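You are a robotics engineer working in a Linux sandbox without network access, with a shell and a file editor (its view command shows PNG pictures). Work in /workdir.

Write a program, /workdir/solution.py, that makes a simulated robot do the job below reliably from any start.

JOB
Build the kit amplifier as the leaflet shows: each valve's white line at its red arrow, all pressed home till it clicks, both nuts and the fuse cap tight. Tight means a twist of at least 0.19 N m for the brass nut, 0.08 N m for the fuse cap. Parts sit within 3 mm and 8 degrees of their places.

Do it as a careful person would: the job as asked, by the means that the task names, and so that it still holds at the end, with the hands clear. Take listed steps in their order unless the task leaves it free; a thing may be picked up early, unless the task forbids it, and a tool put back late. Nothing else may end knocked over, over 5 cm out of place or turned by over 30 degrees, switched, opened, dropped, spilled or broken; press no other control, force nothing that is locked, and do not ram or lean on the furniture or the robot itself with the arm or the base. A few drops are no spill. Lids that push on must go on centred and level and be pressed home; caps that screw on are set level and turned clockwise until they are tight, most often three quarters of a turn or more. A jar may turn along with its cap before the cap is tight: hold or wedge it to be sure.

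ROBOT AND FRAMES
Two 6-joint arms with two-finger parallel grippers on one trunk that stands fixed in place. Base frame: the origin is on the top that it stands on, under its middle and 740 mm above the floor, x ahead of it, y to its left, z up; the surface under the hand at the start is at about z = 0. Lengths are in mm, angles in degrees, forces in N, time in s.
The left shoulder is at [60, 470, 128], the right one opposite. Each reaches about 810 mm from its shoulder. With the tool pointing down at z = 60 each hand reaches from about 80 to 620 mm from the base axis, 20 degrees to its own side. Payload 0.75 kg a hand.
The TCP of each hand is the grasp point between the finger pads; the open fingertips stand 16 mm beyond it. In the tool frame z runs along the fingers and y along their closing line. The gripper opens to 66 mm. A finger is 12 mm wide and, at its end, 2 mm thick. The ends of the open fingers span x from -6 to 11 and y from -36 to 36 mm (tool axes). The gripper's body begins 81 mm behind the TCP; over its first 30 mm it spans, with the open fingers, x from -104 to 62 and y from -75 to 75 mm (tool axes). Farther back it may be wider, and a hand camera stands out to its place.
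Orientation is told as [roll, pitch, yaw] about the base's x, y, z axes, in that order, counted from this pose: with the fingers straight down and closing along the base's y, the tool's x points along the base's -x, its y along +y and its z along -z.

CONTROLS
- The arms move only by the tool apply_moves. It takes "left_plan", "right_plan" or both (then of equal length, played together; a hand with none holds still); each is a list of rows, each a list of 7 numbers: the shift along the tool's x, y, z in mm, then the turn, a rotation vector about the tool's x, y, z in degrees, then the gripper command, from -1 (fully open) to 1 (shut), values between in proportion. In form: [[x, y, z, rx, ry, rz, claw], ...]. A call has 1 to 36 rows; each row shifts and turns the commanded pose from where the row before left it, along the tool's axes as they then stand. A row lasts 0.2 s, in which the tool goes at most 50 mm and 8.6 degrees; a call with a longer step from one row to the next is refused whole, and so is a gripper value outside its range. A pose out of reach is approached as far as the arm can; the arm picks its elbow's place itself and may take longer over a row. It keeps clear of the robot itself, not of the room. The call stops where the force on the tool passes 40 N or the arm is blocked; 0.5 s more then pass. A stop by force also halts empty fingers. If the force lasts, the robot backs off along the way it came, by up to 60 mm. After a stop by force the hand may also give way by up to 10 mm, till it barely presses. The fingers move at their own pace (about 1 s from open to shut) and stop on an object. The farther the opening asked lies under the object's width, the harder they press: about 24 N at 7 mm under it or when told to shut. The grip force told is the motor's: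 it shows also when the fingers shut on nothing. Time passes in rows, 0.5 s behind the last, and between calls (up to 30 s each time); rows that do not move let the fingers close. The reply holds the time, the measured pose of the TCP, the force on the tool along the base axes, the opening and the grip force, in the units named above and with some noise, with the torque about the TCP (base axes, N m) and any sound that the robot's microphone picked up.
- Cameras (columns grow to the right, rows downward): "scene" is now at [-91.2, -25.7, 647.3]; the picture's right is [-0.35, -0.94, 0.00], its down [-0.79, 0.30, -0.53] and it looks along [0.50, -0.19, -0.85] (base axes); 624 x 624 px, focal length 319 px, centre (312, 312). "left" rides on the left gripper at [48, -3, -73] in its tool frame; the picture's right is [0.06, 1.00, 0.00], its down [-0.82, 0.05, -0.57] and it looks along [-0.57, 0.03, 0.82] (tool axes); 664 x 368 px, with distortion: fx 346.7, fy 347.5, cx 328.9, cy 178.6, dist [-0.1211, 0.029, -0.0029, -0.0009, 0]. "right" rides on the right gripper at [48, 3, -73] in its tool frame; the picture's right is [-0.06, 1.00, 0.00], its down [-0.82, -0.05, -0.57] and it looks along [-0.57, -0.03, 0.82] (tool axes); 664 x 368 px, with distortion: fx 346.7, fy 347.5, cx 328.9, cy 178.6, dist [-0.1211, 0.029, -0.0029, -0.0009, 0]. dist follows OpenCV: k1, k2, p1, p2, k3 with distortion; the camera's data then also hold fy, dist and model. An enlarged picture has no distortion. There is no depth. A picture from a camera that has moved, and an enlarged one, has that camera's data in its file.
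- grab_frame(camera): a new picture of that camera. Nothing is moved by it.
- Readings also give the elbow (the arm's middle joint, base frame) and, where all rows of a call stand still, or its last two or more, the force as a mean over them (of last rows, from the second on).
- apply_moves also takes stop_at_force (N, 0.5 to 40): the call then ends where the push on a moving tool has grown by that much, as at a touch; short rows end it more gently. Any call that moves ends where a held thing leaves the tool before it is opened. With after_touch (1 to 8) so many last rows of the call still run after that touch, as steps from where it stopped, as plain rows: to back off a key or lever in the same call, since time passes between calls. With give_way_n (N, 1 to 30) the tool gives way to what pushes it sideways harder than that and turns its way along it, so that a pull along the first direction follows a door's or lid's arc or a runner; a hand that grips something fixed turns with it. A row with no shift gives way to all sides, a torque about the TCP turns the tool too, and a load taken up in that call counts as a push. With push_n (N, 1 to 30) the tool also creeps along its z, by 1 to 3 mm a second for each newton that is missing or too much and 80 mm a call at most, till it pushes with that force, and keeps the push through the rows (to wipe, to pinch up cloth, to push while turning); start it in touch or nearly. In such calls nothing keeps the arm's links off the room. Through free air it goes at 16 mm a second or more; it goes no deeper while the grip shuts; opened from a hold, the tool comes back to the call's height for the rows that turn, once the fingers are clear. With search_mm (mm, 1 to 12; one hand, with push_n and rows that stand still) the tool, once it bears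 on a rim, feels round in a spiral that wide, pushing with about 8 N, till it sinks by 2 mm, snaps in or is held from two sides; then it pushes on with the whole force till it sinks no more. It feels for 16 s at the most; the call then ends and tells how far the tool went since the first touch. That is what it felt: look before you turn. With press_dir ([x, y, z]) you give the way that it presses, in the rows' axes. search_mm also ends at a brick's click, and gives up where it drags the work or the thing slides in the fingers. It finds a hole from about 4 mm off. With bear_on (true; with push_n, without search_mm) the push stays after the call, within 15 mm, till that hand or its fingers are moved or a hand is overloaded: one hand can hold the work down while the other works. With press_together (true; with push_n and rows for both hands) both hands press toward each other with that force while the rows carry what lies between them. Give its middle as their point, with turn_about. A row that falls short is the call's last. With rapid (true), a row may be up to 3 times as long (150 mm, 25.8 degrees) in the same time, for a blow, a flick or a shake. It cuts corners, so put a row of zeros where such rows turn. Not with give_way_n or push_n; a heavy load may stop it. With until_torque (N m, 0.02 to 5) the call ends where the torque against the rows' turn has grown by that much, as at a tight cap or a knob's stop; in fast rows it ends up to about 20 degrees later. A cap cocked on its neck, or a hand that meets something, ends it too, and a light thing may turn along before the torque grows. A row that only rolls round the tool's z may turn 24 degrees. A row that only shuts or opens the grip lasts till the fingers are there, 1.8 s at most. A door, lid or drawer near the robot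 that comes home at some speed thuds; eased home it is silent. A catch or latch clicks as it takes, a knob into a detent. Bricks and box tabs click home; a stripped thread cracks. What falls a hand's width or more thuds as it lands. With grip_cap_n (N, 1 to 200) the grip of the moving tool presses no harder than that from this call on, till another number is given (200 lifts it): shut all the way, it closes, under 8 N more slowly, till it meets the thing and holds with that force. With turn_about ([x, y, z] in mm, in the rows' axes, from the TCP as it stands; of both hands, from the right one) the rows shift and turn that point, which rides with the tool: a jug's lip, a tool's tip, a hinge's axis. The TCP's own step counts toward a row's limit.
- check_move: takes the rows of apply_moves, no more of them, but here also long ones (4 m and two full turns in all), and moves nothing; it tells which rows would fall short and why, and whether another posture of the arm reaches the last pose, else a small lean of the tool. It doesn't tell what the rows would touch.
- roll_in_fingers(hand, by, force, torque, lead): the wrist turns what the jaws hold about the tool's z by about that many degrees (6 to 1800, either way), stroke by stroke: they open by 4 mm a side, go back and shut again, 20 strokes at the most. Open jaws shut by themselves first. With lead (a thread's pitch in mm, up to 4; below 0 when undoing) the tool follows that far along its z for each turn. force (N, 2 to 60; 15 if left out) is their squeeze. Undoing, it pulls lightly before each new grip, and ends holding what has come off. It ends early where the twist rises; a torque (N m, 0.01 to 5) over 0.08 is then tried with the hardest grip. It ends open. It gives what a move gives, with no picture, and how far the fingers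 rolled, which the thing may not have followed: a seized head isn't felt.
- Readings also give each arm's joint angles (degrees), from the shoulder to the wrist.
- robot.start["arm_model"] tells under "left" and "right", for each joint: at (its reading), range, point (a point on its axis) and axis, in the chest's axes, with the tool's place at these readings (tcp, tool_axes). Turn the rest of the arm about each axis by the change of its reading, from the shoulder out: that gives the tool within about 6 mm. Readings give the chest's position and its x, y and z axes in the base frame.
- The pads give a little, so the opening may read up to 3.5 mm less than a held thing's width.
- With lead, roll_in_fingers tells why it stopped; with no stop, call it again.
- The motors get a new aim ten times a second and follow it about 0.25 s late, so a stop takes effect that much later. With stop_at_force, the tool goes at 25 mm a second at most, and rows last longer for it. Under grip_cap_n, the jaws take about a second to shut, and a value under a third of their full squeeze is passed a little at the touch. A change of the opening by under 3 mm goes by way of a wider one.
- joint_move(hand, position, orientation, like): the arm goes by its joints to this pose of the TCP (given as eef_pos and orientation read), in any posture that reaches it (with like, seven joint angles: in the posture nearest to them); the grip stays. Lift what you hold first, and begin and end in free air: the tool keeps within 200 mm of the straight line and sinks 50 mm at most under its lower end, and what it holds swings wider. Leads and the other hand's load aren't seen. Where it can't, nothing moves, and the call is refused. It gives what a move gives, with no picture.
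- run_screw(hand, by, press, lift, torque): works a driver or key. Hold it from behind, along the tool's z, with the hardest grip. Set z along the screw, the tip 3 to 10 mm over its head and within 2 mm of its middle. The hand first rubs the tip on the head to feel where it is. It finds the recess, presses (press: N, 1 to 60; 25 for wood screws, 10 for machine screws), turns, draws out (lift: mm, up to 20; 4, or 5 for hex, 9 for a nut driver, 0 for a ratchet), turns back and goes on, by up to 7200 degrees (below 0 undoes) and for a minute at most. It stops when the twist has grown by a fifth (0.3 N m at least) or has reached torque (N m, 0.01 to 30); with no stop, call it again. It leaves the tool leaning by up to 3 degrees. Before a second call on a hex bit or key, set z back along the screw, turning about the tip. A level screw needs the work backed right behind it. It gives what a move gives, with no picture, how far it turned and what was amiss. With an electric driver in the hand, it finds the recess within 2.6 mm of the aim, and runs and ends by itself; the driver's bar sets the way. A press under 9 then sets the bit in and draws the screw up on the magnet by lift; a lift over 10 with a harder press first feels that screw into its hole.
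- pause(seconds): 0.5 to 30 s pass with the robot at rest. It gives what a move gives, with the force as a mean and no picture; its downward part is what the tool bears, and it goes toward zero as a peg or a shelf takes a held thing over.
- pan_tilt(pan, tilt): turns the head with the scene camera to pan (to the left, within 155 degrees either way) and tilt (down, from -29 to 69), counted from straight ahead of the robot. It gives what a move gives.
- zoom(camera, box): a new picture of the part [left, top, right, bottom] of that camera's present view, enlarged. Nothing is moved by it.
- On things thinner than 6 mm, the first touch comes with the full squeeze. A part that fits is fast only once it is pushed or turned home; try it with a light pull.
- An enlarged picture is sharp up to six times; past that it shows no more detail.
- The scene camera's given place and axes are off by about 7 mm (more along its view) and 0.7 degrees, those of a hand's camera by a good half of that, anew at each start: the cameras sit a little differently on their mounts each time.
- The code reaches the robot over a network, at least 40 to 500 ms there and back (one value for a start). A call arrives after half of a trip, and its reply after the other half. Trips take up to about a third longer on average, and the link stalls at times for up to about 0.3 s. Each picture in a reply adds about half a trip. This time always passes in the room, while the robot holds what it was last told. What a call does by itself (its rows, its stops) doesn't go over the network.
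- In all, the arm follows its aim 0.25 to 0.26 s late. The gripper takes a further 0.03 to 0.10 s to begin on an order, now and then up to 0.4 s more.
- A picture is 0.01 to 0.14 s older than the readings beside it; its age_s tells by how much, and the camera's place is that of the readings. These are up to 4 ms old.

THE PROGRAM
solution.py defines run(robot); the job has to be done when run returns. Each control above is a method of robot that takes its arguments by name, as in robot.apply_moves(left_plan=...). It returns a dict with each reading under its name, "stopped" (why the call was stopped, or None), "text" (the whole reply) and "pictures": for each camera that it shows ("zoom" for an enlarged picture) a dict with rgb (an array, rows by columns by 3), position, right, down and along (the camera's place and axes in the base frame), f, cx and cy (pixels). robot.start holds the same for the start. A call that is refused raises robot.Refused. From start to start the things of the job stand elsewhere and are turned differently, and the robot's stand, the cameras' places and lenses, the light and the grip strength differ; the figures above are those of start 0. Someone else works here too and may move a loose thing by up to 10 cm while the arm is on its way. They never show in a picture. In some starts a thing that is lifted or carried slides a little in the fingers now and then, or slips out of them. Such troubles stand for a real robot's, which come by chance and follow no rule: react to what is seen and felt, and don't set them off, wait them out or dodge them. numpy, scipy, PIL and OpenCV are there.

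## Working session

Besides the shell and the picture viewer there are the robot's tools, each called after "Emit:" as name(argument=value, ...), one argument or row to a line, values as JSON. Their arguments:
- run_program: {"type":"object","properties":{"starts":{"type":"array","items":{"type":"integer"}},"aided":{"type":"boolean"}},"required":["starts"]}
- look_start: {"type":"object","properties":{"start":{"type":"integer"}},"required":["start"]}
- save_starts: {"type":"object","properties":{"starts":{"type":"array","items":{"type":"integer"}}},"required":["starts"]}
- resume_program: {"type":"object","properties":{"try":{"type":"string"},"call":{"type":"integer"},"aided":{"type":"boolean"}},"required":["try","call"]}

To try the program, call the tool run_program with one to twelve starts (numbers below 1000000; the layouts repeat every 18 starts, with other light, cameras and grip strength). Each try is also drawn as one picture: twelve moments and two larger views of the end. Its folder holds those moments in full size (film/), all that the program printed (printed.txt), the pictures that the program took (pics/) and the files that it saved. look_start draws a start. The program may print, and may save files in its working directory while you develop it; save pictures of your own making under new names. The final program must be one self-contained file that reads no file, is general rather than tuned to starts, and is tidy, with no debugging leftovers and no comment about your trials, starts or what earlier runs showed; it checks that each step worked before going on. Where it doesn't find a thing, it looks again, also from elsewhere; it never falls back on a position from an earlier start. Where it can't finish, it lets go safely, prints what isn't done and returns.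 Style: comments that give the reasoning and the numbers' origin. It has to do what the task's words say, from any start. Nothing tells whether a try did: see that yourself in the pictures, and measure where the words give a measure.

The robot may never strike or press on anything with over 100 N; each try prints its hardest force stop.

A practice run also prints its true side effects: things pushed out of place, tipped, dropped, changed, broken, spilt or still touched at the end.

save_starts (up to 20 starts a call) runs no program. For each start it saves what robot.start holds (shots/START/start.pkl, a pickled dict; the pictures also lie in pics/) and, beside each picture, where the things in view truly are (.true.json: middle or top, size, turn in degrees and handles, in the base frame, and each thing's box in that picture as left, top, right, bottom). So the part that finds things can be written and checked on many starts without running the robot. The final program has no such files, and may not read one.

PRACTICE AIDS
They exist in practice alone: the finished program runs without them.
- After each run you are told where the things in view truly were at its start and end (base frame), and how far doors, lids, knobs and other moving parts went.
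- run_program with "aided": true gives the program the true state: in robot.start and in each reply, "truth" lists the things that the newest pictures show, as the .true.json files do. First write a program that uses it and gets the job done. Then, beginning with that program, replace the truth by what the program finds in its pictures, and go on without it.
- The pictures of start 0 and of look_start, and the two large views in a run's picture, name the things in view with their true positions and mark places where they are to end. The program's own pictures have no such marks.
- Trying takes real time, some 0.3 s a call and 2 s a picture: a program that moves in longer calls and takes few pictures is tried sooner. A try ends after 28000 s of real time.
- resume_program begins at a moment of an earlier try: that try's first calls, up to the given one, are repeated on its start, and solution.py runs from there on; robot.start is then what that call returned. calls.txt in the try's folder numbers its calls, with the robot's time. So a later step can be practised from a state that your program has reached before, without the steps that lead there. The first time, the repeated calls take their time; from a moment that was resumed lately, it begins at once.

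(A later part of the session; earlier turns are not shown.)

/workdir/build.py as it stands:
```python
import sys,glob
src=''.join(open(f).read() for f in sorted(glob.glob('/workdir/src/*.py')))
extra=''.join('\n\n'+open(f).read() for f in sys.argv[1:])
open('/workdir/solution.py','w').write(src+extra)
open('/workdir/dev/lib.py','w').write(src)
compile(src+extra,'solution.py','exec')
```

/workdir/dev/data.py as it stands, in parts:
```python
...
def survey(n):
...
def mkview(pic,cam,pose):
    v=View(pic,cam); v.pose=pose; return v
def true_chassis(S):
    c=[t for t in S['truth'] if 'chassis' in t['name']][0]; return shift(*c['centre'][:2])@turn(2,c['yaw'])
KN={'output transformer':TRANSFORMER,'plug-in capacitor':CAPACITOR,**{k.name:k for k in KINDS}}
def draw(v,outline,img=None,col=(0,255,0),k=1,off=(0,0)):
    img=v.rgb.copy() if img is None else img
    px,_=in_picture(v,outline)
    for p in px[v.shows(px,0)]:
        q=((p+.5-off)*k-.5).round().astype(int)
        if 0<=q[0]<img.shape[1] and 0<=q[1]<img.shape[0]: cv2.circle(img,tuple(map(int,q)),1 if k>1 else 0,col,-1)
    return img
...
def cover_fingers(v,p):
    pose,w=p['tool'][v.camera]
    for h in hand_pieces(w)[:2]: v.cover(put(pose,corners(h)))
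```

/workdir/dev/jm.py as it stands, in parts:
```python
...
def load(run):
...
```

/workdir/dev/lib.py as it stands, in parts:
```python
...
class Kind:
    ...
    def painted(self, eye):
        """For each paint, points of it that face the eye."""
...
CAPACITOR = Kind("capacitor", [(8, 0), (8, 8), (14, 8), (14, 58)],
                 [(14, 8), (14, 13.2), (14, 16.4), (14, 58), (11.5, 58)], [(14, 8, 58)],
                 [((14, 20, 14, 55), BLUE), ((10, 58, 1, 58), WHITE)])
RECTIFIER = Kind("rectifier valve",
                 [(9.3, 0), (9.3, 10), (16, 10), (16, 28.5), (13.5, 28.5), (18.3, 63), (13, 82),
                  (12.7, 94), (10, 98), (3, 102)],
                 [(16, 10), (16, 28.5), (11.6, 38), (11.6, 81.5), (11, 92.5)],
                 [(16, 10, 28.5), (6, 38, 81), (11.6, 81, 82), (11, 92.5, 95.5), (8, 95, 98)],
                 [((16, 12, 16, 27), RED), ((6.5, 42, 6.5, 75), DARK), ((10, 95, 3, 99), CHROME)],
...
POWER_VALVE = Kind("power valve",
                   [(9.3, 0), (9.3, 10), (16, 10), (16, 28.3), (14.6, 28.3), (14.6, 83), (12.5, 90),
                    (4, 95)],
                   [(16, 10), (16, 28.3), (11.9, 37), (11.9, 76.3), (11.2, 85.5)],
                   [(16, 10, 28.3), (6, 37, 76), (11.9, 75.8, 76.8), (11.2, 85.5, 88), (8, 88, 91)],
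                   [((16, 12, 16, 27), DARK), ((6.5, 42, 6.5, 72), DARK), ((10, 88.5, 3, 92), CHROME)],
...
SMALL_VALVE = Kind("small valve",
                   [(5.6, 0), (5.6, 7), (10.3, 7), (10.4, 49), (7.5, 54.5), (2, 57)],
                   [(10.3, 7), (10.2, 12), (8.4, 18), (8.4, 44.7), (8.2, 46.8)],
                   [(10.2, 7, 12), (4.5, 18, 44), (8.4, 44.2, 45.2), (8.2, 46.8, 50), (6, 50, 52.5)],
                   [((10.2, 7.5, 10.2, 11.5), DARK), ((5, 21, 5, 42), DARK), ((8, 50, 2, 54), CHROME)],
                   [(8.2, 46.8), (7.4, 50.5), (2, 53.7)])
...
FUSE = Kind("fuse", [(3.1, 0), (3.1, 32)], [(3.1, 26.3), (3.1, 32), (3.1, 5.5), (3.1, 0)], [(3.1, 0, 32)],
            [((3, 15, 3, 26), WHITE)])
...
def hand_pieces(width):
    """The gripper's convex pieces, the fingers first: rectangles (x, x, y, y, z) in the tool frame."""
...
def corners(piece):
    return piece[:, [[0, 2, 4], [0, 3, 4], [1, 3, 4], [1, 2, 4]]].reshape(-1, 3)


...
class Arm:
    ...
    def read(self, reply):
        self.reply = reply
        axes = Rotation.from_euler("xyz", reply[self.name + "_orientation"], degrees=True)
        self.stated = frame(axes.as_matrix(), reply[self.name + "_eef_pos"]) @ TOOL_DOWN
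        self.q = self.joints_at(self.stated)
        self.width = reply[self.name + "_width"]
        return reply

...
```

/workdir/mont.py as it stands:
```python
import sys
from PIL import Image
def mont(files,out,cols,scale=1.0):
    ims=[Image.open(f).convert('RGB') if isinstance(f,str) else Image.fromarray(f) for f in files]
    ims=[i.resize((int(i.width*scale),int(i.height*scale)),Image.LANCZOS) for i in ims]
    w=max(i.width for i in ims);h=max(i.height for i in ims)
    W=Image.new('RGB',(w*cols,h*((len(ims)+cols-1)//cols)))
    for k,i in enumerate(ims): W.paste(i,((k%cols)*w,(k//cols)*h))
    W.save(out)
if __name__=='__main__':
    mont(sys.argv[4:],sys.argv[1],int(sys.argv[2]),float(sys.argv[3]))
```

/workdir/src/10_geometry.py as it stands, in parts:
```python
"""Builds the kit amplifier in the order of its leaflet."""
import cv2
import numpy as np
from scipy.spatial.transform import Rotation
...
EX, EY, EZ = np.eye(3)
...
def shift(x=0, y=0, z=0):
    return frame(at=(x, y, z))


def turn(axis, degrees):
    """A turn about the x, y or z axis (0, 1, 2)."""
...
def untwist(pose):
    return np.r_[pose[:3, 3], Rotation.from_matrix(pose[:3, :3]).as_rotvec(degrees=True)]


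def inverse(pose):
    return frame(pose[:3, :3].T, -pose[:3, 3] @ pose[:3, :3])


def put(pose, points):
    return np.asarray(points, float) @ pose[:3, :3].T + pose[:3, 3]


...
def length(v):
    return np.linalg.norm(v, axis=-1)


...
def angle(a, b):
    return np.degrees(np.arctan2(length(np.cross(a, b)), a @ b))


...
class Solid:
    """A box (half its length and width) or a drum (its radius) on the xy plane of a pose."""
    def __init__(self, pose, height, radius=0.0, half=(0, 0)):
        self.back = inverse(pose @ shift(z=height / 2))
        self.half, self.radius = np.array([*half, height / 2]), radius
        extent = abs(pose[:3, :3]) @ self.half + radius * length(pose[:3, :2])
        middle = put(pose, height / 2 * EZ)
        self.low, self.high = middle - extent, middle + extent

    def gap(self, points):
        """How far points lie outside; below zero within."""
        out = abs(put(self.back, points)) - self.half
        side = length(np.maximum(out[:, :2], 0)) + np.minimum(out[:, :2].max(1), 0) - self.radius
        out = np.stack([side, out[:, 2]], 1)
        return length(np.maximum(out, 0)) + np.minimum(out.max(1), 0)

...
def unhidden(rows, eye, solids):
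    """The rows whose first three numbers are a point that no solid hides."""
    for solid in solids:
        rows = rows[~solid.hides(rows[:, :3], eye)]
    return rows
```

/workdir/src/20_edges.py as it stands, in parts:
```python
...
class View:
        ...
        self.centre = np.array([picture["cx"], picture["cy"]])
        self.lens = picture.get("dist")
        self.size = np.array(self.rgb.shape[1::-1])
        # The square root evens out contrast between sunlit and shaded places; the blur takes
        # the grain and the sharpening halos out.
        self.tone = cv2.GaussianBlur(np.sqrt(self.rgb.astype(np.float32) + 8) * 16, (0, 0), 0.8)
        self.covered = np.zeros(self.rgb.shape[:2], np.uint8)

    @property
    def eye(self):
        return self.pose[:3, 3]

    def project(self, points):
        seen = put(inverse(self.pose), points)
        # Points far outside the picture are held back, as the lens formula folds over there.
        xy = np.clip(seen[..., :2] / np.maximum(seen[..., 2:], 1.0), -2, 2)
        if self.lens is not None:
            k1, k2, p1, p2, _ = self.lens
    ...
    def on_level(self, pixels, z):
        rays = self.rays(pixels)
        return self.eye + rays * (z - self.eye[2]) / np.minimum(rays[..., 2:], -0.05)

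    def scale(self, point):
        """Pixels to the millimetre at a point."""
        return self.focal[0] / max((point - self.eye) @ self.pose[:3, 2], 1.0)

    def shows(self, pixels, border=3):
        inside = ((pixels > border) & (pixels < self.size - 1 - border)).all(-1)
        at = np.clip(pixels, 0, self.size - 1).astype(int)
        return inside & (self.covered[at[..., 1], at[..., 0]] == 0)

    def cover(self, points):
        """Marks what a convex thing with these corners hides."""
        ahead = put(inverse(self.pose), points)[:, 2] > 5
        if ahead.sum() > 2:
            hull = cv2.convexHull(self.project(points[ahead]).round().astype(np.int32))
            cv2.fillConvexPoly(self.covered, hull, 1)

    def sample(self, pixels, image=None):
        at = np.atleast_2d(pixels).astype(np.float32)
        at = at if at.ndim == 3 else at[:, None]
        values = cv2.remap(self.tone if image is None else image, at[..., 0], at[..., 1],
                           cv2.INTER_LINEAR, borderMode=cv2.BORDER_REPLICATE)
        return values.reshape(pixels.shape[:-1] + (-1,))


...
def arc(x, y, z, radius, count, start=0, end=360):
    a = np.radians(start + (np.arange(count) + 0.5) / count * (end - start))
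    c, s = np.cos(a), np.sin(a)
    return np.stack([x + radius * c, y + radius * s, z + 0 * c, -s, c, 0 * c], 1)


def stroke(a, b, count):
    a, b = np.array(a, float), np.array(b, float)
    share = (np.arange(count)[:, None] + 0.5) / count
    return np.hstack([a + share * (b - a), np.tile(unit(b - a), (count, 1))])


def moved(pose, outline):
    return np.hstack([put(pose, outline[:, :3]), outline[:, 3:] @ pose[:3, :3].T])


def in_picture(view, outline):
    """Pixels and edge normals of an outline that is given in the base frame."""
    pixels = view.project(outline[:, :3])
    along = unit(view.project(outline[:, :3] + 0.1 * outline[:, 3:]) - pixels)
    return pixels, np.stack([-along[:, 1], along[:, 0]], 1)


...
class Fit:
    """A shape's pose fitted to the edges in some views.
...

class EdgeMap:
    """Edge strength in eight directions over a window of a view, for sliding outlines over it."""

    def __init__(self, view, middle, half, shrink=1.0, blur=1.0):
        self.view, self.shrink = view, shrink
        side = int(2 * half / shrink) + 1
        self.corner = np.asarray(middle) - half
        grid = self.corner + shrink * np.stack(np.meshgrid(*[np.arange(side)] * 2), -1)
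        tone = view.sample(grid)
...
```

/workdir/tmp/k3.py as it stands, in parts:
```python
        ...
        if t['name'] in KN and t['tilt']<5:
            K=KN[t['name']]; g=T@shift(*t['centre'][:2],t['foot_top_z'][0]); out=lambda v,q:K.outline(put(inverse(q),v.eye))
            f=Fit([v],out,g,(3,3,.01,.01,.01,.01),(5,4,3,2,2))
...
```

```bash
cd /workdir
python3 - <<'E'
s=open('src/20_edges.py').read()
a=s.index('class EdgeMap:')
s=s[:a]+'''def edge_field(tone):
    """The edges' doubled direction as a vector: 1 long on a clear edge, 0 on plain ground.

    Grain gives a squared slope of about 2; an edge of 6 counts half.
    """
    dx, dy = cv2.Sobel(tone, -1, 1, 0, scale=1 / 8), cv2.Sobel(tone, -1, 0, 1, scale=1 / 8)
    xx, xy, yy = (np.einsum("ijk,ijk->ij", a, b) for a, b in ((dx, dx), (dx, dy), (dy, dy)))
    return np.dstack([xx - yy, 2 * xy]) / (xx + yy + 6)[..., None]


def doubled(normals):
    x, y = normals.T
    return np.stack([x * x - y * y, 2 * x * y], 1).astype(np.float32)


class EdgeMap:
    """A view's edges, shrunk and blurred, for sliding outlines over them.

    An outline scores +1 on clear edges of its own direction and -1 on edges across it, so that
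    a tangle of other edges gives no more than plain ground does.
    """

    MARGIN = 120

    def __init__(self, view, shrink, blur=0.6):
        self.view, self.shrink = view, shrink
        field = view.field * (view.covered == 0)[..., None]
        field = cv2.GaussianBlur(field, (0, 0), blur * shrink)
        scaling = np.array([[1 / shrink, 0, self.MARGIN], [0, 1 / shrink, self.MARGIN]])
        size = (view.size / shrink).astype(int) + 2 * self.MARGIN
        self.field = np.ascontiguousarray(cv2.warpAffine(field, scaling, size).transpose(2, 0, 1))

    def best(self, outline, reach):
        """The best mean score of an outline (base frame) within reach pixels, and its shift."""
        pixels, normals = in_picture(self.view, outline)
        n = min(int(reach / self.shrink) + 1, self.MARGIN // 2)
        windows = np.lib.stride_tricks.sliding_window_view(self.field, (2 * n + 1,) * 2, (1, 2))
        x, y = np.clip(np.round(pixels / self.shrink).astype(int) + self.MARGIN - n,
                       0, np.array(windows.shape[2:0:-1]) - 1).T
        scores = doubled(normals).T.ravel() @ windows[:, y, x].reshape(2 * len(x), (2 * n + 1) ** 2)
        best = scores.argmax()
        return scores[best] / max(len(x), 1), (np.array(divmod(best, 2 * n + 1))[::-1] - n) * self.shrink


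def agreement(view, outline):
    """The score of each sample of an outline (base frame) that the view shows, with a play of
    0.6 mm to either side for what the shapes leave out."""
    pixels, normals = in_picture(view, outline)
    keep = view.shows(pixels)
    if not keep.any():
        return np.zeros(0)
    play = max(0.6 * view.scale(outline[:, :3].mean(0)), 0.7)
    lines = pixels[keep, None] + np.array([-play, 0, play])[:, None] * normals[keep, None]
    scores = (view.sample(lines, view.field) * doubled(normals[keep])[:, None]).sum(2)
    return (scores.max(1) + scores.mean(1)) / 2
'''
s=s.replace('''    @property
    def eye(self):''','''    @functools.cached_property
    def field(self):
        return edge_field(self.tone)

    @property
    def eye(self):''')
open('src/20_edges.py','w').write(s)
s=open('src/10_geometry.py').read()
s=s.replace('import cv2\n','import functools\n\nimport cv2\n',1)
s=s.replace('''        self.back = inverse(pose @ shift(z=height / 2))
''','''        self.centred = pose @ shift(z=height / 2)
        self.back = inverse(self.centred)
''')
s=s.replace('''    def gap(self, points):''','''    def corners(self):
        rim = arc(0, 0, 0, 1, 24)[:, :3] * self.radius + np.sign(arc(0, 0, 0, 1, 24)[:, :3]) * self.half
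        return put(self.centred, np.vstack([rim - self.half * EZ, rim + self.half * EZ]))

    def gap(self, points):''')
open('src/10_geometry.py','w').write(s)
E
cat > src/37_furniture.py <<'E'


# ---------------------------------------------------------------------------------------------
# What else stands on the table
# ---------------------------------------------------------------------------------------------

def rectangle(x0, x1, y0, y1, z, spacing):
    marks = [(x0, y0, z), (x1, y0, z), (x1, y1, z), (x0, y1, z), (x0, y0, z)]
    return np.vstack([stroke(a, b, int(length(np.subtract(a, b)) / spacing))
                      for a, b in zip(marks, marks[1:])])


class Rack:
    """A wooden block with a row of holes: (y, radius, the height of a part's foot in it, kinds)."""

    HEIGHT = 16.0

    def __init__(self, half, holes):
        self.half, self.holes, self.middle = half, holes, self.HEIGHT * EZ
        self.edges = np.vstack([rectangle(-20, 20, -half, half, self.HEIGHT, 4)]
                               + [arc(0, y, self.HEIGHT, r, int(2 * r)) for y, r, _, _ in holes])

    def outline(self, eye):
        return self.edges

    def solid(self, pose):
        return Solid(pose, self.HEIGHT, half=(20, self.half))


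class Leaflet:
    """A board of 437 x 308 mm that leans back by 36.6 degrees; its frame is at its lower edge."""

    BOARD = shift(z=2) @ turn(1, 36.6)
    middle = put(BOARD, 100 * EZ)
    edges = moved(BOARD @ turn(1, -90), rectangle(0, 308, -218.5, 218.5, 0, 8))

    def outline(self, eye):
        return self.edges

    def solid(self, pose):
        return Solid(pose @ self.BOARD @ shift(x=4), 308, half=(5, 219))


RACKS = [Rack(90, [(y, 14, 6, (RECTIFIER, POWER_VALVE)) for y in (-66, 0, 66)]),
         Rack(90, [(-66, 4, 4, (FUSE,))] + [(y, 9.4, 9, (SMALL_VALVE,)) for y in (0, 66)]),
         Rack(57, [(y, 9, 8, (CAPACITOR,)) for y in (-33, 33)])]
LEAFLET = Leaflet()
E
cat > src/38_finding.py <<'E'


# ---------------------------------------------------------------------------------------------
# Finding things in a picture
# ---------------------------------------------------------------------------------------------

def seen_outline(shape, solids=()):
    """A shape's outline as Fit asks for it, less what the solids hide."""
    def outline(view, pose):
        rows = shape.outline(put(inverse(pose), view.eye))
        shown = unhidden(np.column_stack([put(pose, rows[:, :3]), rows]), view.eye, solids)
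        return shown[:, 3:]
    return outline


def table_spots(view, zone, spacing, height=0.0):
    """Points of a grid over a zone (x, x, y, y) whose surroundings the view shows."""
    x, y = np.meshgrid(*[np.arange(low + spacing / 2, high + spacing / 2, spacing)
                         for low, high in (zone[:2], zone[2:])])
    spots = np.stack([x.ravel(), y.ravel(), 0 * x.ravel() + height], 1)
    around = spots[:, None] + arc(0, 0, 0, 0.4 * spacing, 6)[:, :3]
    return spots[view.shows(view.project(around)).any(1)]


def matches(edges, shape, attitudes, zone, spacing, least):
    """Poses of a shape that score at least so much, the best first.

    An attitude is a pose but for its place on the table. Perspective changes the outline little
    within a cell of the grid, so there it is only slid about.
    """
    view, found = edges.view, []
    for attitude in attitudes:
        middle = put(attitude, shape.middle)
        for spot in table_spots(view, zone, spacing, middle[2]):
            pose = shift(*(spot - middle)) @ attitude
            outline = moved(pose, shape.outline(put(inverse(pose), view.eye)))
            score, offset = edges.best(outline, 0.62 * spacing * view.scale(spot))
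            if score > least:
                there = view.on_level(view.project(spot) + offset, middle[2])
                found.append((score, shift(*(there - spot)) @ pose))
    return [pose for _, pose in sorted(found, key=lambda entry: -entry[0])]


def distinct(poses, shape, apart, turned=360):
    """Leaves out each pose that is much like one before it."""
    kept = []
    for pose in poses:
        if all(length(put(pose, shape.middle) - put(other, shape.middle)) > apart
               or angle(pose[:3, 2], other[:3, 2]) > turned for other in kept):
            kept.append(pose)
    return kept


FLAT = (8, 8, 0.01, 0.01, 0.01, 5)


def find_furniture(views, shape, yaws, zone, count, least):
    """Up to so many of a large thing that stands flat on the table."""
    view = views[0]
    edges = EdgeMap(view, max(3.5 * view.scale(300 * EX), 1.5))
    fits = []
    for pose in matches(edges, shape, [turn(2, yaw) for yaw in yaws], zone, 130, 0.08)[:12 * count]:
        fits.append(Fit(views, seen_outline(shape), pose, FLAT, (8, 6, 4, 3, 2)))
    scores = [np.concatenate([agreement(v, moved(fit.pose, shape.edges)) for v in views]).mean()
              for fit in fits]
    best = [fits[i].pose for i in np.argsort(scores)[::-1] if scores[i] > least]
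    return distinct(best, shape, 60)[:count], sorted(scores)[::-1]
E
python3 build.py && cat >> dev/data.py <<'E'
def robot_solids():
    S=[Solid(np.eye(4),620,24),Solid(np.eye(4),35,52)]
    for y in(-470,470): S+=[Solid(shift(60,y),12,104),Solid(shift(60,y),100,72),Solid(shift(-70,y),65,0,(65,60))]
    return S
def chassis_solid(C): return Solid(C,52,0,(162,97))
def views_of(n):
    S=survey(n); v=mkview(S['pic'],'scene',S['pose']); o=[p for p in S['other'] if p['tag']=='overview'][0]; ov=mkview(o['p'],'scene',S['pose'])
    for w in(v,ov):
        for pose,wd in S['tool'].values():
            for h in hand_pieces(wd): w.cover(put(pose,corners(h)))
    return S,v,ov
E
cat > tmp/f1.py <<'E'
import sys; sys.path[:0]=['dev','tmp']
from data import *
np.set_printoptions(precision=2)
ims=[]; R={}
for n in range(18,36):
    S,v,ov=views_of(n); t=time.time(); img=ov.rgb.copy()
    L,sc=find_furniture([ov,v],LEAFLET,range(-30,31,3),(350,750,-500,1000),2,.2); print(n,'L',[np.round(untwist(p)[[0,1,5]]).tolist() for p in L],np.array(sc)[[0,-1]],[round(np.concatenate([agreement(w,moved(p,LEAFLET.edges)) for w in(ov,v)]).mean(),2) for p in L],round(time.time()-t,1),end=' ')
    for p in L: draw(ov,moved(p,LEAFLET.edges),img)
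    R[n]=dict(L=L,R=[])
    for k in RACKS:
        P,sc=find_furniture([v],k,range(-6,7,3),(0,600,-650,500),1,.2); print('R',[np.round(untwist(p)[[0,1,5]]).tolist() for p in P],round(sc[0],2),end=' ')
        for p in P: draw(ov,moved(p,k.edges),img,(255,0,255))
        R[n]['R'].append(P[0])
    print(round(time.time()-t,1)); ims.append(img[90:400])
pickle.dump(R,open('tmp/furn.pkl','wb'))
mont(ims,'tmp/a.png',3)
E
python3 tmp/f1.py
```

```text
18 L [[489.0, 517.0, 1.0], [512.0, -323.0, -1.0]] [0.77 0.41] [np.float32(0.77), np.float32(0.74)] 3.3 R [[399.0, -507.0, 1.0]] 0.88 R [[313.0, -508.0, 0.0]] 0.88 R [[304.0, 36.0, 0.0]] 0.97 6.1
19 L [[495.0, 621.0, 0.0], [525.0, -127.0, -2.0]] [0.81 0.37] [np.float32(0.81), np.float32(0.79)] 2.9 R [[399.0, -406.0, 0.0]] 0.8 R [[313.0, -406.0, 0.0]] 0.8 R [[306.0, 137.0, 0.0]] 0.98 5.2
20 L [[500.0, 56.0, 10.0], [499.0, 722.0, -0.0]] [0.79 0.25] [np.float32(0.79), np.float32(0.78)] 2.3 R [[395.0, -309.0, -0.0]] 0.87 R [[395.0, -304.0, -0.0]] 0.62 R [[306.0, 234.0, -0.0]] 0.98 5.0
21 L [[499.0, 55.0, -4.0], [509.0, 485.0, 1.0]] [0.81 0.23] [np.float32(0.81), np.float32(0.61)] 3.0 R [[392.0, -307.0, -0.0]] 0.95 R [[306.0, -306.0, -0.0]] 0.81 R [[303.0, 236.0, -0.0]] 0.97 6.0
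22 L [[459.0, 68.0, 1.0], [594.0, 50.0, 1.0]] [0.78 0.33] [np.float32(0.78), np.float32(0.6)] 3.2 R [[350.0, -305.0, -0.0]] 0.82 R [[264.0, -305.0, -0.0]] 0.69 R [[261.0, 238.0, -0.0]] 0.97 5.7
23 L [[496.0, 711.0, 4.0], [520.0, -80.0, -0.0]] [0.85 0.38] [np.float32(0.85), np.float32(0.75)] 2.5 R [[390.0, -313.0, -1.0]] 0.92 R [[304.0, -311.0, -1.0]] 0.91 R [[307.0, 232.0, -1.0]] 0.98 4.6
24 L [[452.0, 664.0, 2.0], [475.0, -87.0, 4.0]] [0.81 0.21] [np.float32(0.81), np.float32(0.74)] 2.3 R [[350.0, -361.0, -0.0]] 0.92 R [[264.0, -360.0, -0.0]] 0.81 R [[263.0, 183.0, -0.0]] 0.98 4.9
25 L [[501.0, -6.0, 2.0], [504.0, -101.0, 2.0]] [0.79 0.35] [np.float32(0.79), np.float32(0.6)] 2.2 R [[399.0, -305.0, 0.0]] 0.78 R [[313.0, -305.0, 0.0]] 0.89 R [[306.0, 237.0, 0.0]] 0.98 4.8
26 L [[478.0, -75.0, -0.0], [511.0, 719.0, 0.0]] [0.76 0.29] [np.float32(0.76), np.float32(0.71)] 2.4 R [[399.0, -309.0, -0.0]] 0.82 R [[313.0, -309.0, -0.0]] 0.83 R [[309.0, 234.0, -0.0]] 0.99 4.3
27 L [[524.0, -110.0, -3.0], [742.0, 335.0, -0.0]] [0.76 0.3 ] [np.float32(0.76), np.float32(0.62)] 2.3 R [[390.0, -360.0, -0.0]] 0.8 R [[305.0, -359.0, -0.0]] 0.7 R [[303.0, 184.0, -0.0]] 0.98 4.5
28 L [[470.0, -168.0, 6.0], [436.0, 673.0, 1.0]] [0.79 0.37] [np.float32(0.79), np.float32(0.74)] 1.8 R [[348.0, -354.0, 1.0]] 0.82 R [[263.0, -356.0, 1.0]] 0.82 R [[251.0, 187.0, 1.0]] 0.98 3.8
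29 L [[522.0, -26.0, 1.0], [499.0, 622.0, 3.0]] [0.79 0.34] [np.float32(0.79), np.float32(0.79)] 2.3 R [[480.0, -62.0, 0.0]] 0.48 R [[312.0, -405.0, 0.0]] 0.91 R [[307.0, 138.0, 0.0]] 0.98 4.6
30 L [[502.0, -50.0, -4.0], [506.0, 615.0, 2.0]] [0.79 0.34] [np.float32(0.79), np.float32(0.77)] 2.9 R [[399.0, -409.0, -0.0]] 0.95 R [[399.0, -409.0, -0.0]] 0.69 R [[310.0, 134.0, -0.0]] 0.98 5.5
31 L [[527.0, -7.0, 5.0], [510.0, 434.0, 3.0]] [0.76 0.31] [np.float32(0.76), np.float32(0.61)] 2.0 R [[402.0, -304.0, 0.0]] 0.95 R [[402.0, -304.0, 0.0]] 0.73 R [[309.0, 239.0, 0.0]] 0.97 4.1
32 L [[490.0, 675.0, 1.0], [491.0, -37.0, 6.0]] [0.78 0.29] [np.float32(0.78), np.float32(0.73)] 1.8 R [[400.0, -354.0, 1.0]] 0.8 R [[315.0, -354.0, 1.0]] 0.69 R [[304.0, 188.0, 1.0]] 0.98 3.5
33 L [[537.0, 88.0, 3.0], [512.0, 522.0, 3.0]] [0.78 0.37] [np.float32(0.78), np.float32(0.63)] 2.5 R [[398.0, -310.0, -1.0]] 0.82 R [[312.0, -309.0, -0.0]] 0.94 R [[310.0, 233.0, -0.0]] 0.98 4.7
34 L [[505.0, 120.0, -8.0], [501.0, 532.0, 1.0]] [0.8  0.37] [np.float32(0.8), np.float32(0.59)] 1.6 R [[396.0, -304.0, 0.0]] 0.81 R [[310.0, -304.0, 0.0]] 0.92 R [[301.0, 239.0, 0.0]] 0.98 3.8
35 L [[485.0, 719.0, 7.0], [493.0, -39.0, 3.0]] [0.8  0.32] [np.float32(0.8), np.float32(0.74)] 1.8 R [[401.0, -307.0, 0.0]] 0.94 R [[401.0, -306.0, 0.0]] 0.72 R [[308.0, 236.0, 0.0]] 0.98 3.7
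```

View /workdir/tmp/a.png

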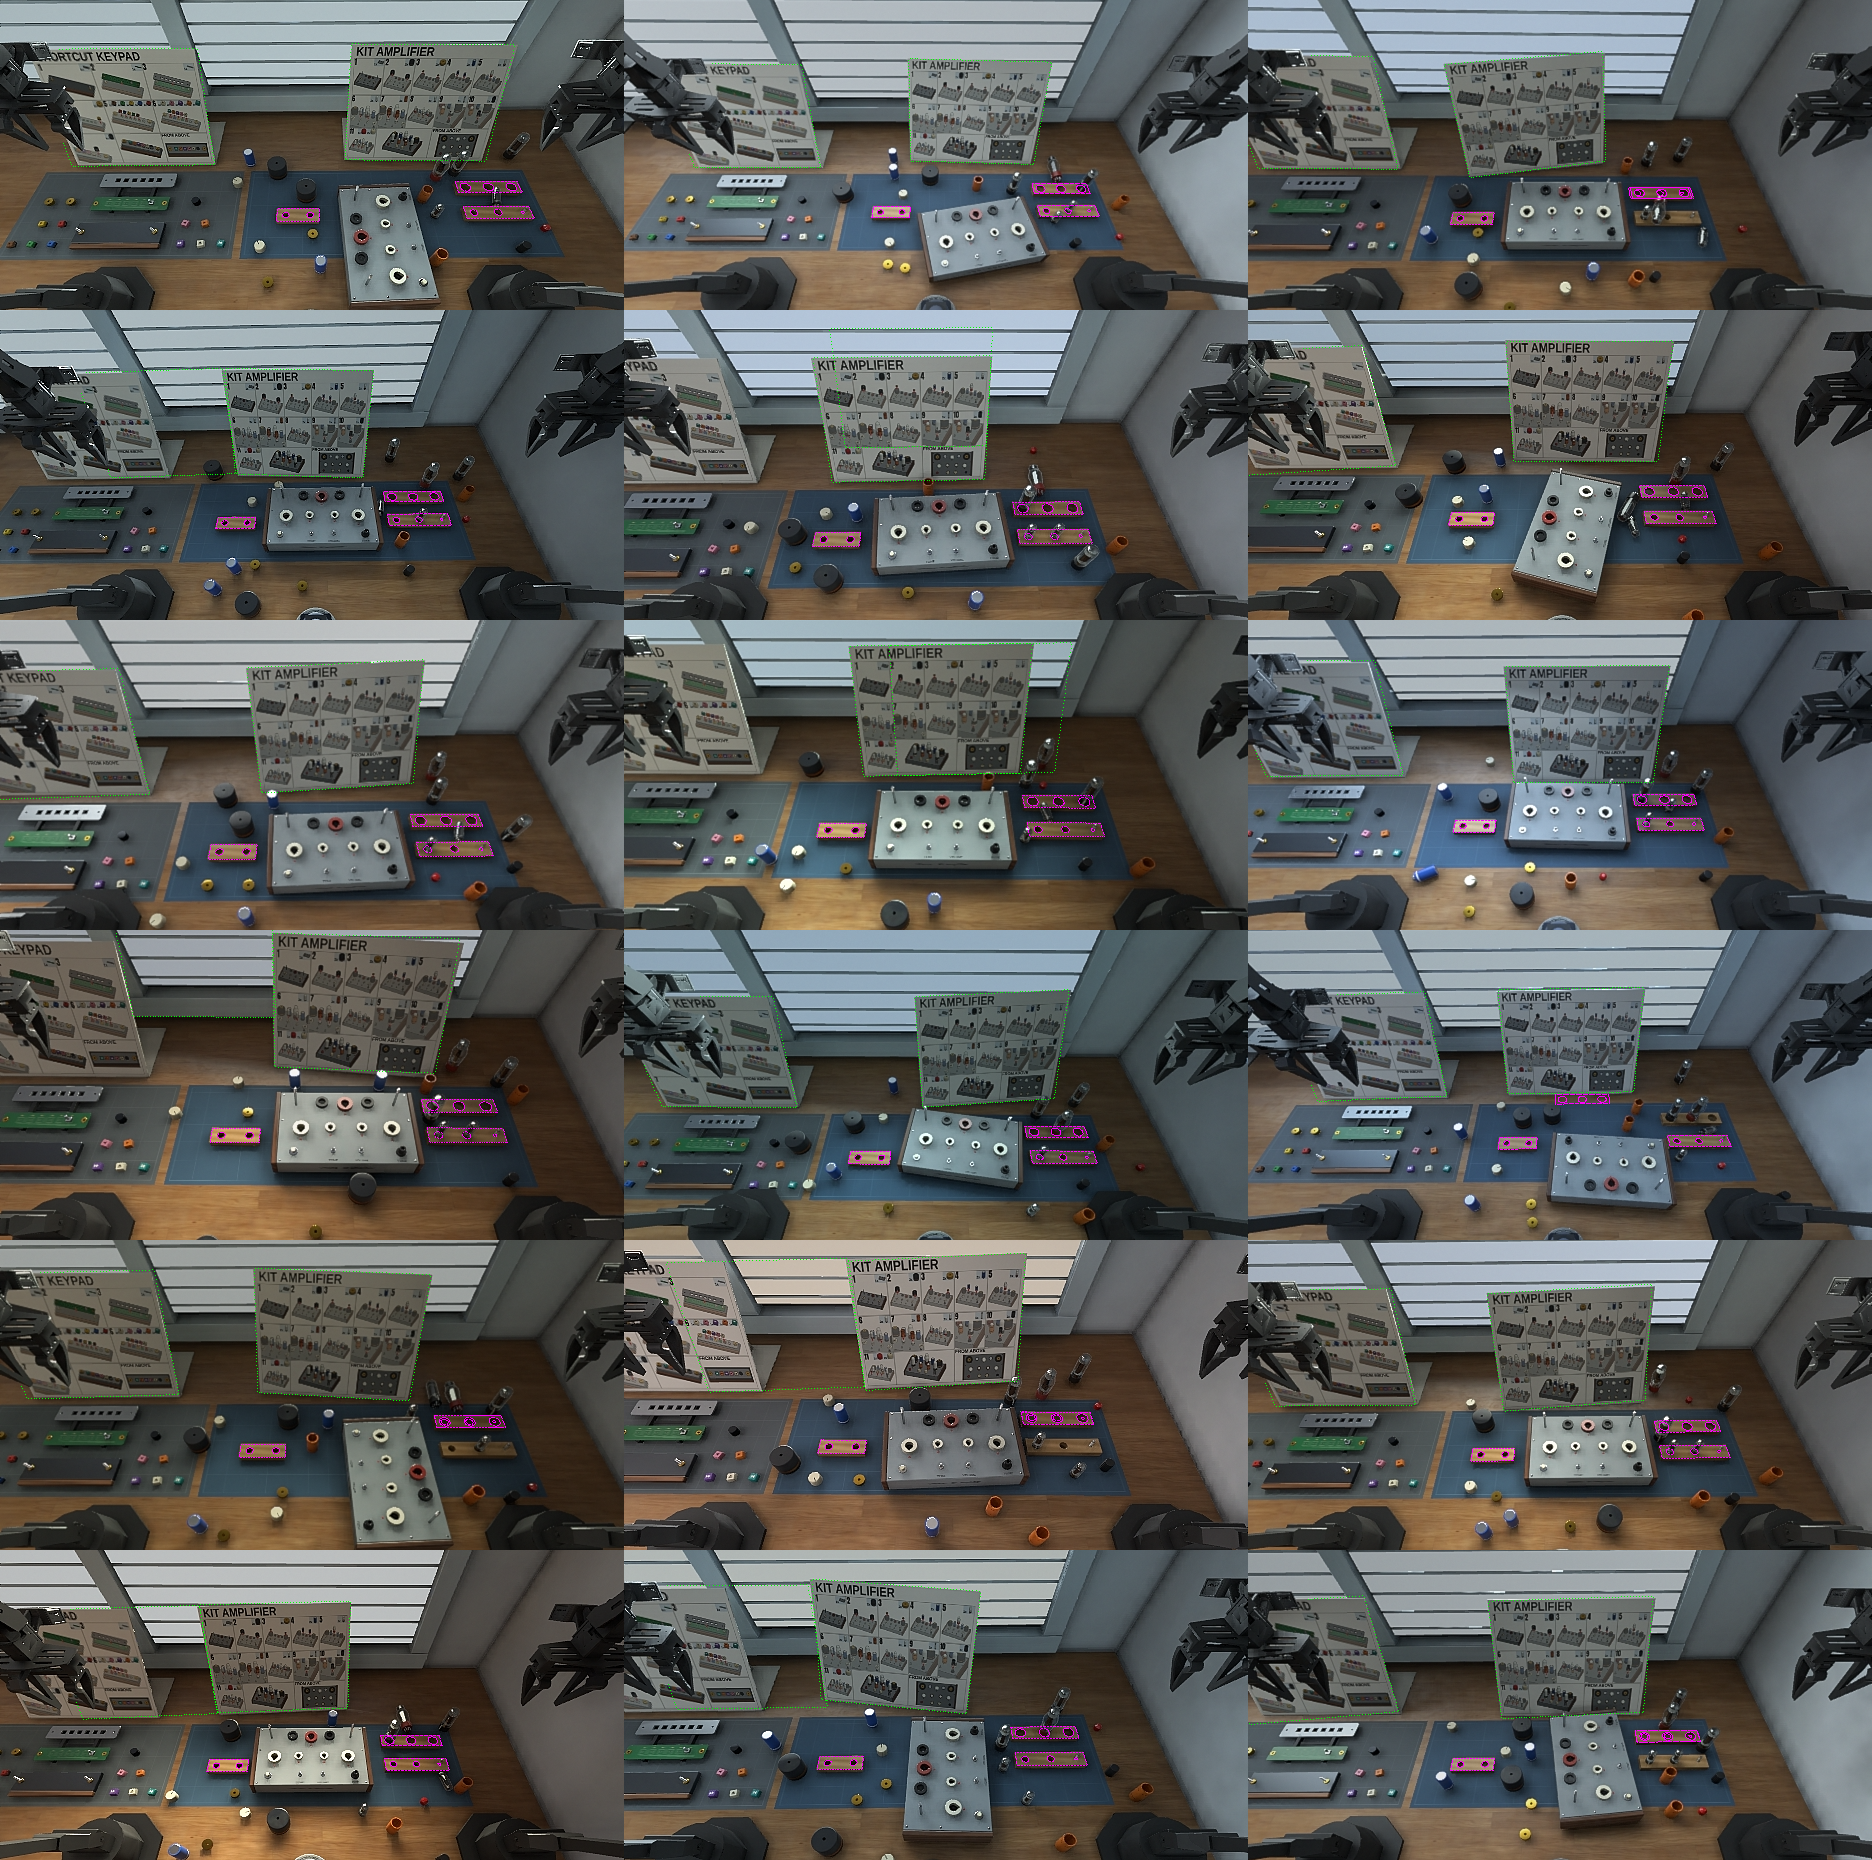

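```bash
cd /workdir && cat > tmp/c1.py <<'E'
import sys; sys.path[:0]=['dev','tmp']
from data import *
from collections import defaultdict
np.set_printoptions(precision=2)
col=defaultdict(list); ag=defaultdict(list); sc=[]
def tint(c): c=np.log(c.astype(float)+6); return np.stack([c[...,0]-c[...,1],c[...,2]-c[...,1],c.mean(-1)],-1)
def one(v,em,K,g,cam,solids,reach):
    out=seen_outline(K,solids); s,d=em.best(moved(g,out(v,g)),reach); m=put(g,K.middle); g2=shift(*(v.on_level(v.project(m)+d,m[2])-m))@g
    f=Fit([v],out,g2,(3,3,.01,.01,.01,.01) if cam=='scene' else (3,3,2,1,1,.01),(3,2,2) if cam=='scene' else (5,4,3,2)); a=agreement(v,moved(f.pose,out(v,f.pose)))
    if len(a)<25: return
    ag[K.name,cam].append((s,a.mean()))
    for i,(pts,_) in enumerate(K.painted(put(inverse(f.pose),v.eye))):
        pts=unhidden(put(f.pose,pts),v.eye,solids); px=v.project(pts); px=px[v.shows(px)]
        if len(px)>3 and a.mean()>.4: col[K.name,i,cam].append(np.median(tint(v.sample(px,v.rgb)),0))
    return f.pose
F=pickle.load(open('tmp/furn.pkl','rb'))
for n in range(18,36):
    S,v,ov=views_of(n); C=S['chassis']; T=C@inverse(true_chassis(S)); em=EdgeMap(v,2); A=[];Bq=[]
    for t in S['truth']:
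        if t['name'] in KN and t['tilt']<5:
            K=KN[t['name']]; g=T@shift(*t['centre'][:2],t['foot_top_z'][0]); so=[chassis_solid(C)]+([Solid(g@shift(z=-g[2,3]),16,0,(20,20))] if g[2,3]>2 else [])
            p=one(v,em,K,g,'scene',so,9)
            if p is not None and ag[K.name,'scene'][-1][1]>.5: A.append(t['centre'][:2]); Bq.append(p[:2,3])
    A=np.array(A)@(1,1j); Bq=np.array(Bq)@(1,1j); k=np.linalg.lstsq(np.c_[A,A*0+1],Bq,rcond=None)[0]; sc.append((abs(k[0]),np.abs(Bq-A*k[0]-k[1]).std(),np.abs(Bq-A*k[0]-k[1]).max()))
    p=F[n]['R'][2]; col['rack',0,'scene'].append(np.median(tint(v.sample(v.project(put(p,[(x,y,16) for x in(-15,15) for y in range(-50,51,10)])),v.rgb)),0))
    p=F[n]['R'][0]; col['rack',1,'scene'].append(np.median(tint(v.sample(v.project(put(p,[(x,y,16) for x in(-15,15) for y in range(-50,51,10)])),v.rgb)),0))
    p=min(F[n]['L'],key=lambda p:abs(p[1,3]+50)) ; col['leaf',0,'scene'].append(np.median(tint(ov.sample(ov.project(put(p@LEAFLET.BOARD,[(0,y,295) for y in range(-200,-50,10)])),ov.rgb)),0))
    col['table',0,'scene'].append(np.median(tint(v.sample(v.project([(x,y,0) for x in(0,50,100) for y in range(-300,300,50)]),v.rgb)),0))
print('scale',np.array(sc).mean(0).round(4).tolist(),np.array(sc)[:,0].std(),np.array(sc).max(0))
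for run in (9,10,13,14):
    for p in pickle.load(open('runs/009_start%d/pics.pkl'%run,'rb')):
        if p['tag']=='pre':
            v=mkview(p['p'],p['cam'],p['pose']); cover_fingers(v,p); one(v,EdgeMap(v,2),KN[p['note'][0]],p['note'][1],'hand',[],30)
for k,a in sorted(ag.items()): a=np.array(a); print(k,len(a),'slide',np.percentile(a[:,0],(0,10,50)),'agree',np.percentile(a[:,1],(0,10,50,100)))
for k,a in sorted(col.items()): a=np.array(a); print(k,len(a),'med',np.median(a,0),'lo',a.min(0),'hi',a.max(0))
E
python3 tmp/c1.py
```

```text
scale [1.0065, 0.3219, 1.3646] 0.000704001175932731 [1.01 0.43 1.81]
('brass nut', 'hand') 11 slide [0.06 0.64 0.66] agree [0.07 0.73 0.78 0.88]
('brass nut', 'scene') 36 slide [0.56 0.64 0.73] agree [0.7  0.76 0.83 0.88]
('capacitor', 'hand') 11 slide [0.07 0.79 0.83] agree [0.1  0.86 0.89 0.91]
('capacitor', 'scene') 35 slide [0.65 0.76 0.8 ] agree [0.76 0.87 0.9  0.93]
('fuse', 'hand') 3 slide [0.35 0.36 0.39] agree [0.48 0.48 0.49 0.49]
('fuse', 'scene') 18 slide [0.32 0.37 0.41] agree [0.55 0.58 0.62 0.7 ]
('fuse cap', 'hand') 1 slide [0.58 0.58 0.58] agree [0.73 0.73 0.73 0.73]
('fuse cap', 'scene') 18 slide [0.52 0.61 0.67] agree [0.65 0.75 0.79 0.86]
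('lamp lens', 'scene') 15 slide [0.64 0.65 0.68] agree [0.74 0.77 0.79 0.92]
('pointer knob', 'hand') 8 slide [0.77 0.79 0.86] agree [0.88 0.88 0.92 0.94]
('pointer knob', 'scene') 36 slide [0.63 0.7  0.76] agree [0.77 0.84 0.89 0.93]
('power valve', 'hand') 6 slide [0.54 0.55 0.57] agree [0.65 0.65 0.69 0.73]
('power valve', 'scene') 34 slide [0.36 0.5  0.55] agree [0.47 0.62 0.67 0.75]
('rectifier valve', 'hand') 2 slide [0.56 0.56 0.58] agree [0.66 0.67 0.69 0.72]
('rectifier valve', 'scene') 13 slide [0.48 0.54 0.58] agree [0.55 0.64 0.68 0.74]
('small valve', 'hand') 6 slide [0.6  0.6  0.63] agree [0.71 0.72 0.73 0.78]
('small valve', 'scene') 27 slide [0.45 0.5  0.54] agree [0.59 0.62 0.66 0.77]
('transformer', 'hand') 11 slide [0.21 0.4  0.58] agree [0.27 0.65 0.8  0.88]
('transformer', 'scene') 36 slide [0.68 0.71 0.75] agree [0.77 0.81 0.84 0.89]
('valve shield', 'hand') 5 slide [0.73 0.74 0.78] agree [0.8  0.81 0.85 0.87]
('valve shield', 'scene') 36 slide [0.75 0.76 0.79] agree [0.84 0.85 0.88 0.92]
('brass nut', 0, 'hand') 10 med [ 0.18 -0.98  4.13] lo [ 0.15 -1.02  3.96] hi [ 0.23 -0.93  4.58]
('brass nut', 0, 'scene') 36 med [ 0.18 -0.97  4.43] lo [ 0.   -1.08  3.92] hi [ 0.3  -0.48  5.4 ]
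('capacitor', 0, 'hand') 10 med [-0.17  0.54  4.13] lo [-0.61  0.43  3.88] hi [-0.04  0.63  4.36]
('capacitor', 0, 'scene') 35 med [-0.38  0.58  3.92] lo [-0.72  0.23  3.49] hi [0.09 0.7  4.26]
('capacitor', 1, 'hand') 10 med [-0.08  0.06  4.92] lo [-0.11 -0.02  4.73] hi [0.   0.08 5.44]
('capacitor', 1, 'scene') 35 med [-0.03  0.02  5.17] lo [-0.15 -0.03  4.76] hi [0.05 0.1  5.56]
('fuse', 0, 'hand') 3 med [ 0.01 -0.07  4.5 ] lo [-0.05 -0.17  4.48] hi [ 0.1  -0.02  4.76]
('fuse', 0, 'scene') 18 med [ 0.03 -0.08  4.6 ] lo [-0.06 -0.16  4.29] hi [0.16 0.01 4.9 ]
('fuse cap', 0, 'hand') 1 med [-0.13  0.12  3.63] lo [-0.13  0.12  3.63] hi [-0.13  0.12  3.63]
('fuse cap', 0, 'scene') 18 med [0.02 0.   3.17] lo [-0.2  -0.29  2.76] hi [0.28 0.12 3.77]
('fuse cap', 1, 'hand') 1 med [-0.05  0.03  4.43] lo [-0.05  0.03  4.43] hi [-0.05  0.03  4.43]
('fuse cap', 1, 'scene') 18 med [-0.07  0.03  3.66] lo [-0.16 -0.05  3.33] hi [0.05 0.15 3.94]
('lamp lens', 0, 'scene') 15 med [ 1.13 -0.02  3.97] lo [ 1.01 -0.24  3.69] hi [1.53 0.09 4.2 ]
('lamp lens', 1, 'scene') 15 med [1.55 0.03 3.23] lo [ 1.08 -0.55  2.91] hi [1.78 0.27 3.4 ]
('leaf', 0, 'scene') 18 med [-0.03 -0.04  4.77] lo [-0.1  -0.13  4.57] hi [0.11 0.08 5.36]
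('pointer knob', 0, 'hand') 8 med [-0.01 -0.1   5.29] lo [-0.09 -0.12  4.93] hi [ 0.01 -0.05  5.5 ]
('pointer knob', 0, 'scene') 36 med [-0.01 -0.1   5.3 ] lo [-0.1  -0.21  4.97] hi [0.08 0.   5.55]
('power valve', 0, 'hand') 1 med [ 0.09 -0.08  3.64] lo [ 0.09 -0.08  3.64] hi [ 0.09 -0.08  3.64]
('power valve', 0, 'scene') 34 med [ 0.03 -0.04  2.97] lo [-0.22 -0.29  2.5 ] hi [0.26 0.19 4.29]
('power valve', 1, 'hand') 5 med [-0.1   0.05  4.2 ] lo [-0.13  0.    4.07] hi [-0.04  0.08  4.35]
('power valve', 1, 'scene') 34 med [ 0.21 -0.23  3.29] lo [ 0.06 -0.38  3.07] hi [0.44 0.04 3.62]
('power valve', 2, 'hand') 6 med [-0.1   0.04  4.49] lo [-0.17 -0.    4.26] hi [-0.06  0.07  4.79]
('power valve', 2, 'scene') 34 med [-0.08  0.    4.29] lo [-0.17 -0.09  3.88] hi [0.04 0.09 5.25]
('rack', 0, 'scene') 18 med [ 0.17 -0.32  4.99] lo [ 0.06 -0.46  4.76] hi [ 0.26 -0.11  5.27]
('rack', 1, 'scene') 18 med [ 0.19 -0.34  4.51] lo [ 0.08 -0.44  4.07] hi [ 0.29 -0.13  4.77]
('rectifier valve', 0, 'scene') 13 med [ 0.89 -0.24  3.29] lo [ 0.81 -0.33  3.05] hi [ 1.06 -0.06  3.68]
('rectifier valve', 1, 'hand') 2 med [-0.02  0.01  4.13] lo [-0.03 -0.01  3.99] hi [-0.02  0.02  4.26]
('rectifier valve', 1, 'scene') 13 med [ 0.2  -0.16  3.42] lo [ 0.09 -0.34  3.21] hi [ 0.31 -0.03  3.59]
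('rectifier valve', 2, 'hand') 2 med [-0.09  0.03  4.53] lo [-0.12  0.    4.39] hi [-0.07  0.06  4.68]
('rectifier valve', 2, 'scene') 13 med [-0.08 -0.    4.43] lo [-0.17 -0.04  4.17] hi [0.   0.09 4.69]
('small valve', 0, 'hand') 6 med [ 0.04 -0.12  3.82] lo [-0.18 -0.32  3.58] hi [0.19 0.14 4.15]
('small valve', 0, 'scene') 26 med [ 0.18 -0.32  2.91] lo [-0.39 -0.54  2.51] hi [0.41 0.32 3.44]
('small valve', 1, 'hand') 6 med [-0.08  0.04  4.19] lo [-0.15 -0.01  4.08] hi [-0.04  0.07  4.4 ]
('small valve', 1, 'scene') 27 med [ 0.16 -0.17  3.49] lo [-0.06 -0.42  3.08] hi [0.34 0.03 3.9 ]
('small valve', 2, 'hand') 6 med [-0.1   0.05  4.51] lo [-0.15 -0.01  4.33] hi [-0.04  0.06  4.79]
('small valve', 2, 'scene') 27 med [-0.07  0.    4.45] lo [-0.17 -0.09  4.09] hi [0.01 0.09 4.7 ]
('table', 0, 'scene') 18 med [ 0.23 -0.34  4.63] lo [ 0.16 -0.51  4.36] hi [ 0.33 -0.21  4.83]
('transformer', 0, 'scene') 36 med [-0.04  0.03  3.36] lo [-0.22 -0.31  3.09] hi [0.28 0.23 3.82]
('transformer', 1, 'hand') 10 med [-0.08  0.07  4.01] lo [-0.12  0.03  3.92] hi [-0.06  0.11  4.46]
('transformer', 1, 'scene') 36 med [-0.08  0.04  4.13] lo [-0.16 -0.06  3.84] hi [0.03 0.13 4.81]
('valve shield', 0, 'hand') 5 med [ 0.52 -0.77  4.02] lo [ 0.48 -0.85  3.67] hi [ 0.65 -0.49  4.28]
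('valve shield', 0, 'scene') 36 med [ 0.61 -0.91  3.93] lo [ 0.52 -1.18  3.46] hi [ 0.75 -0.55  4.29]
```

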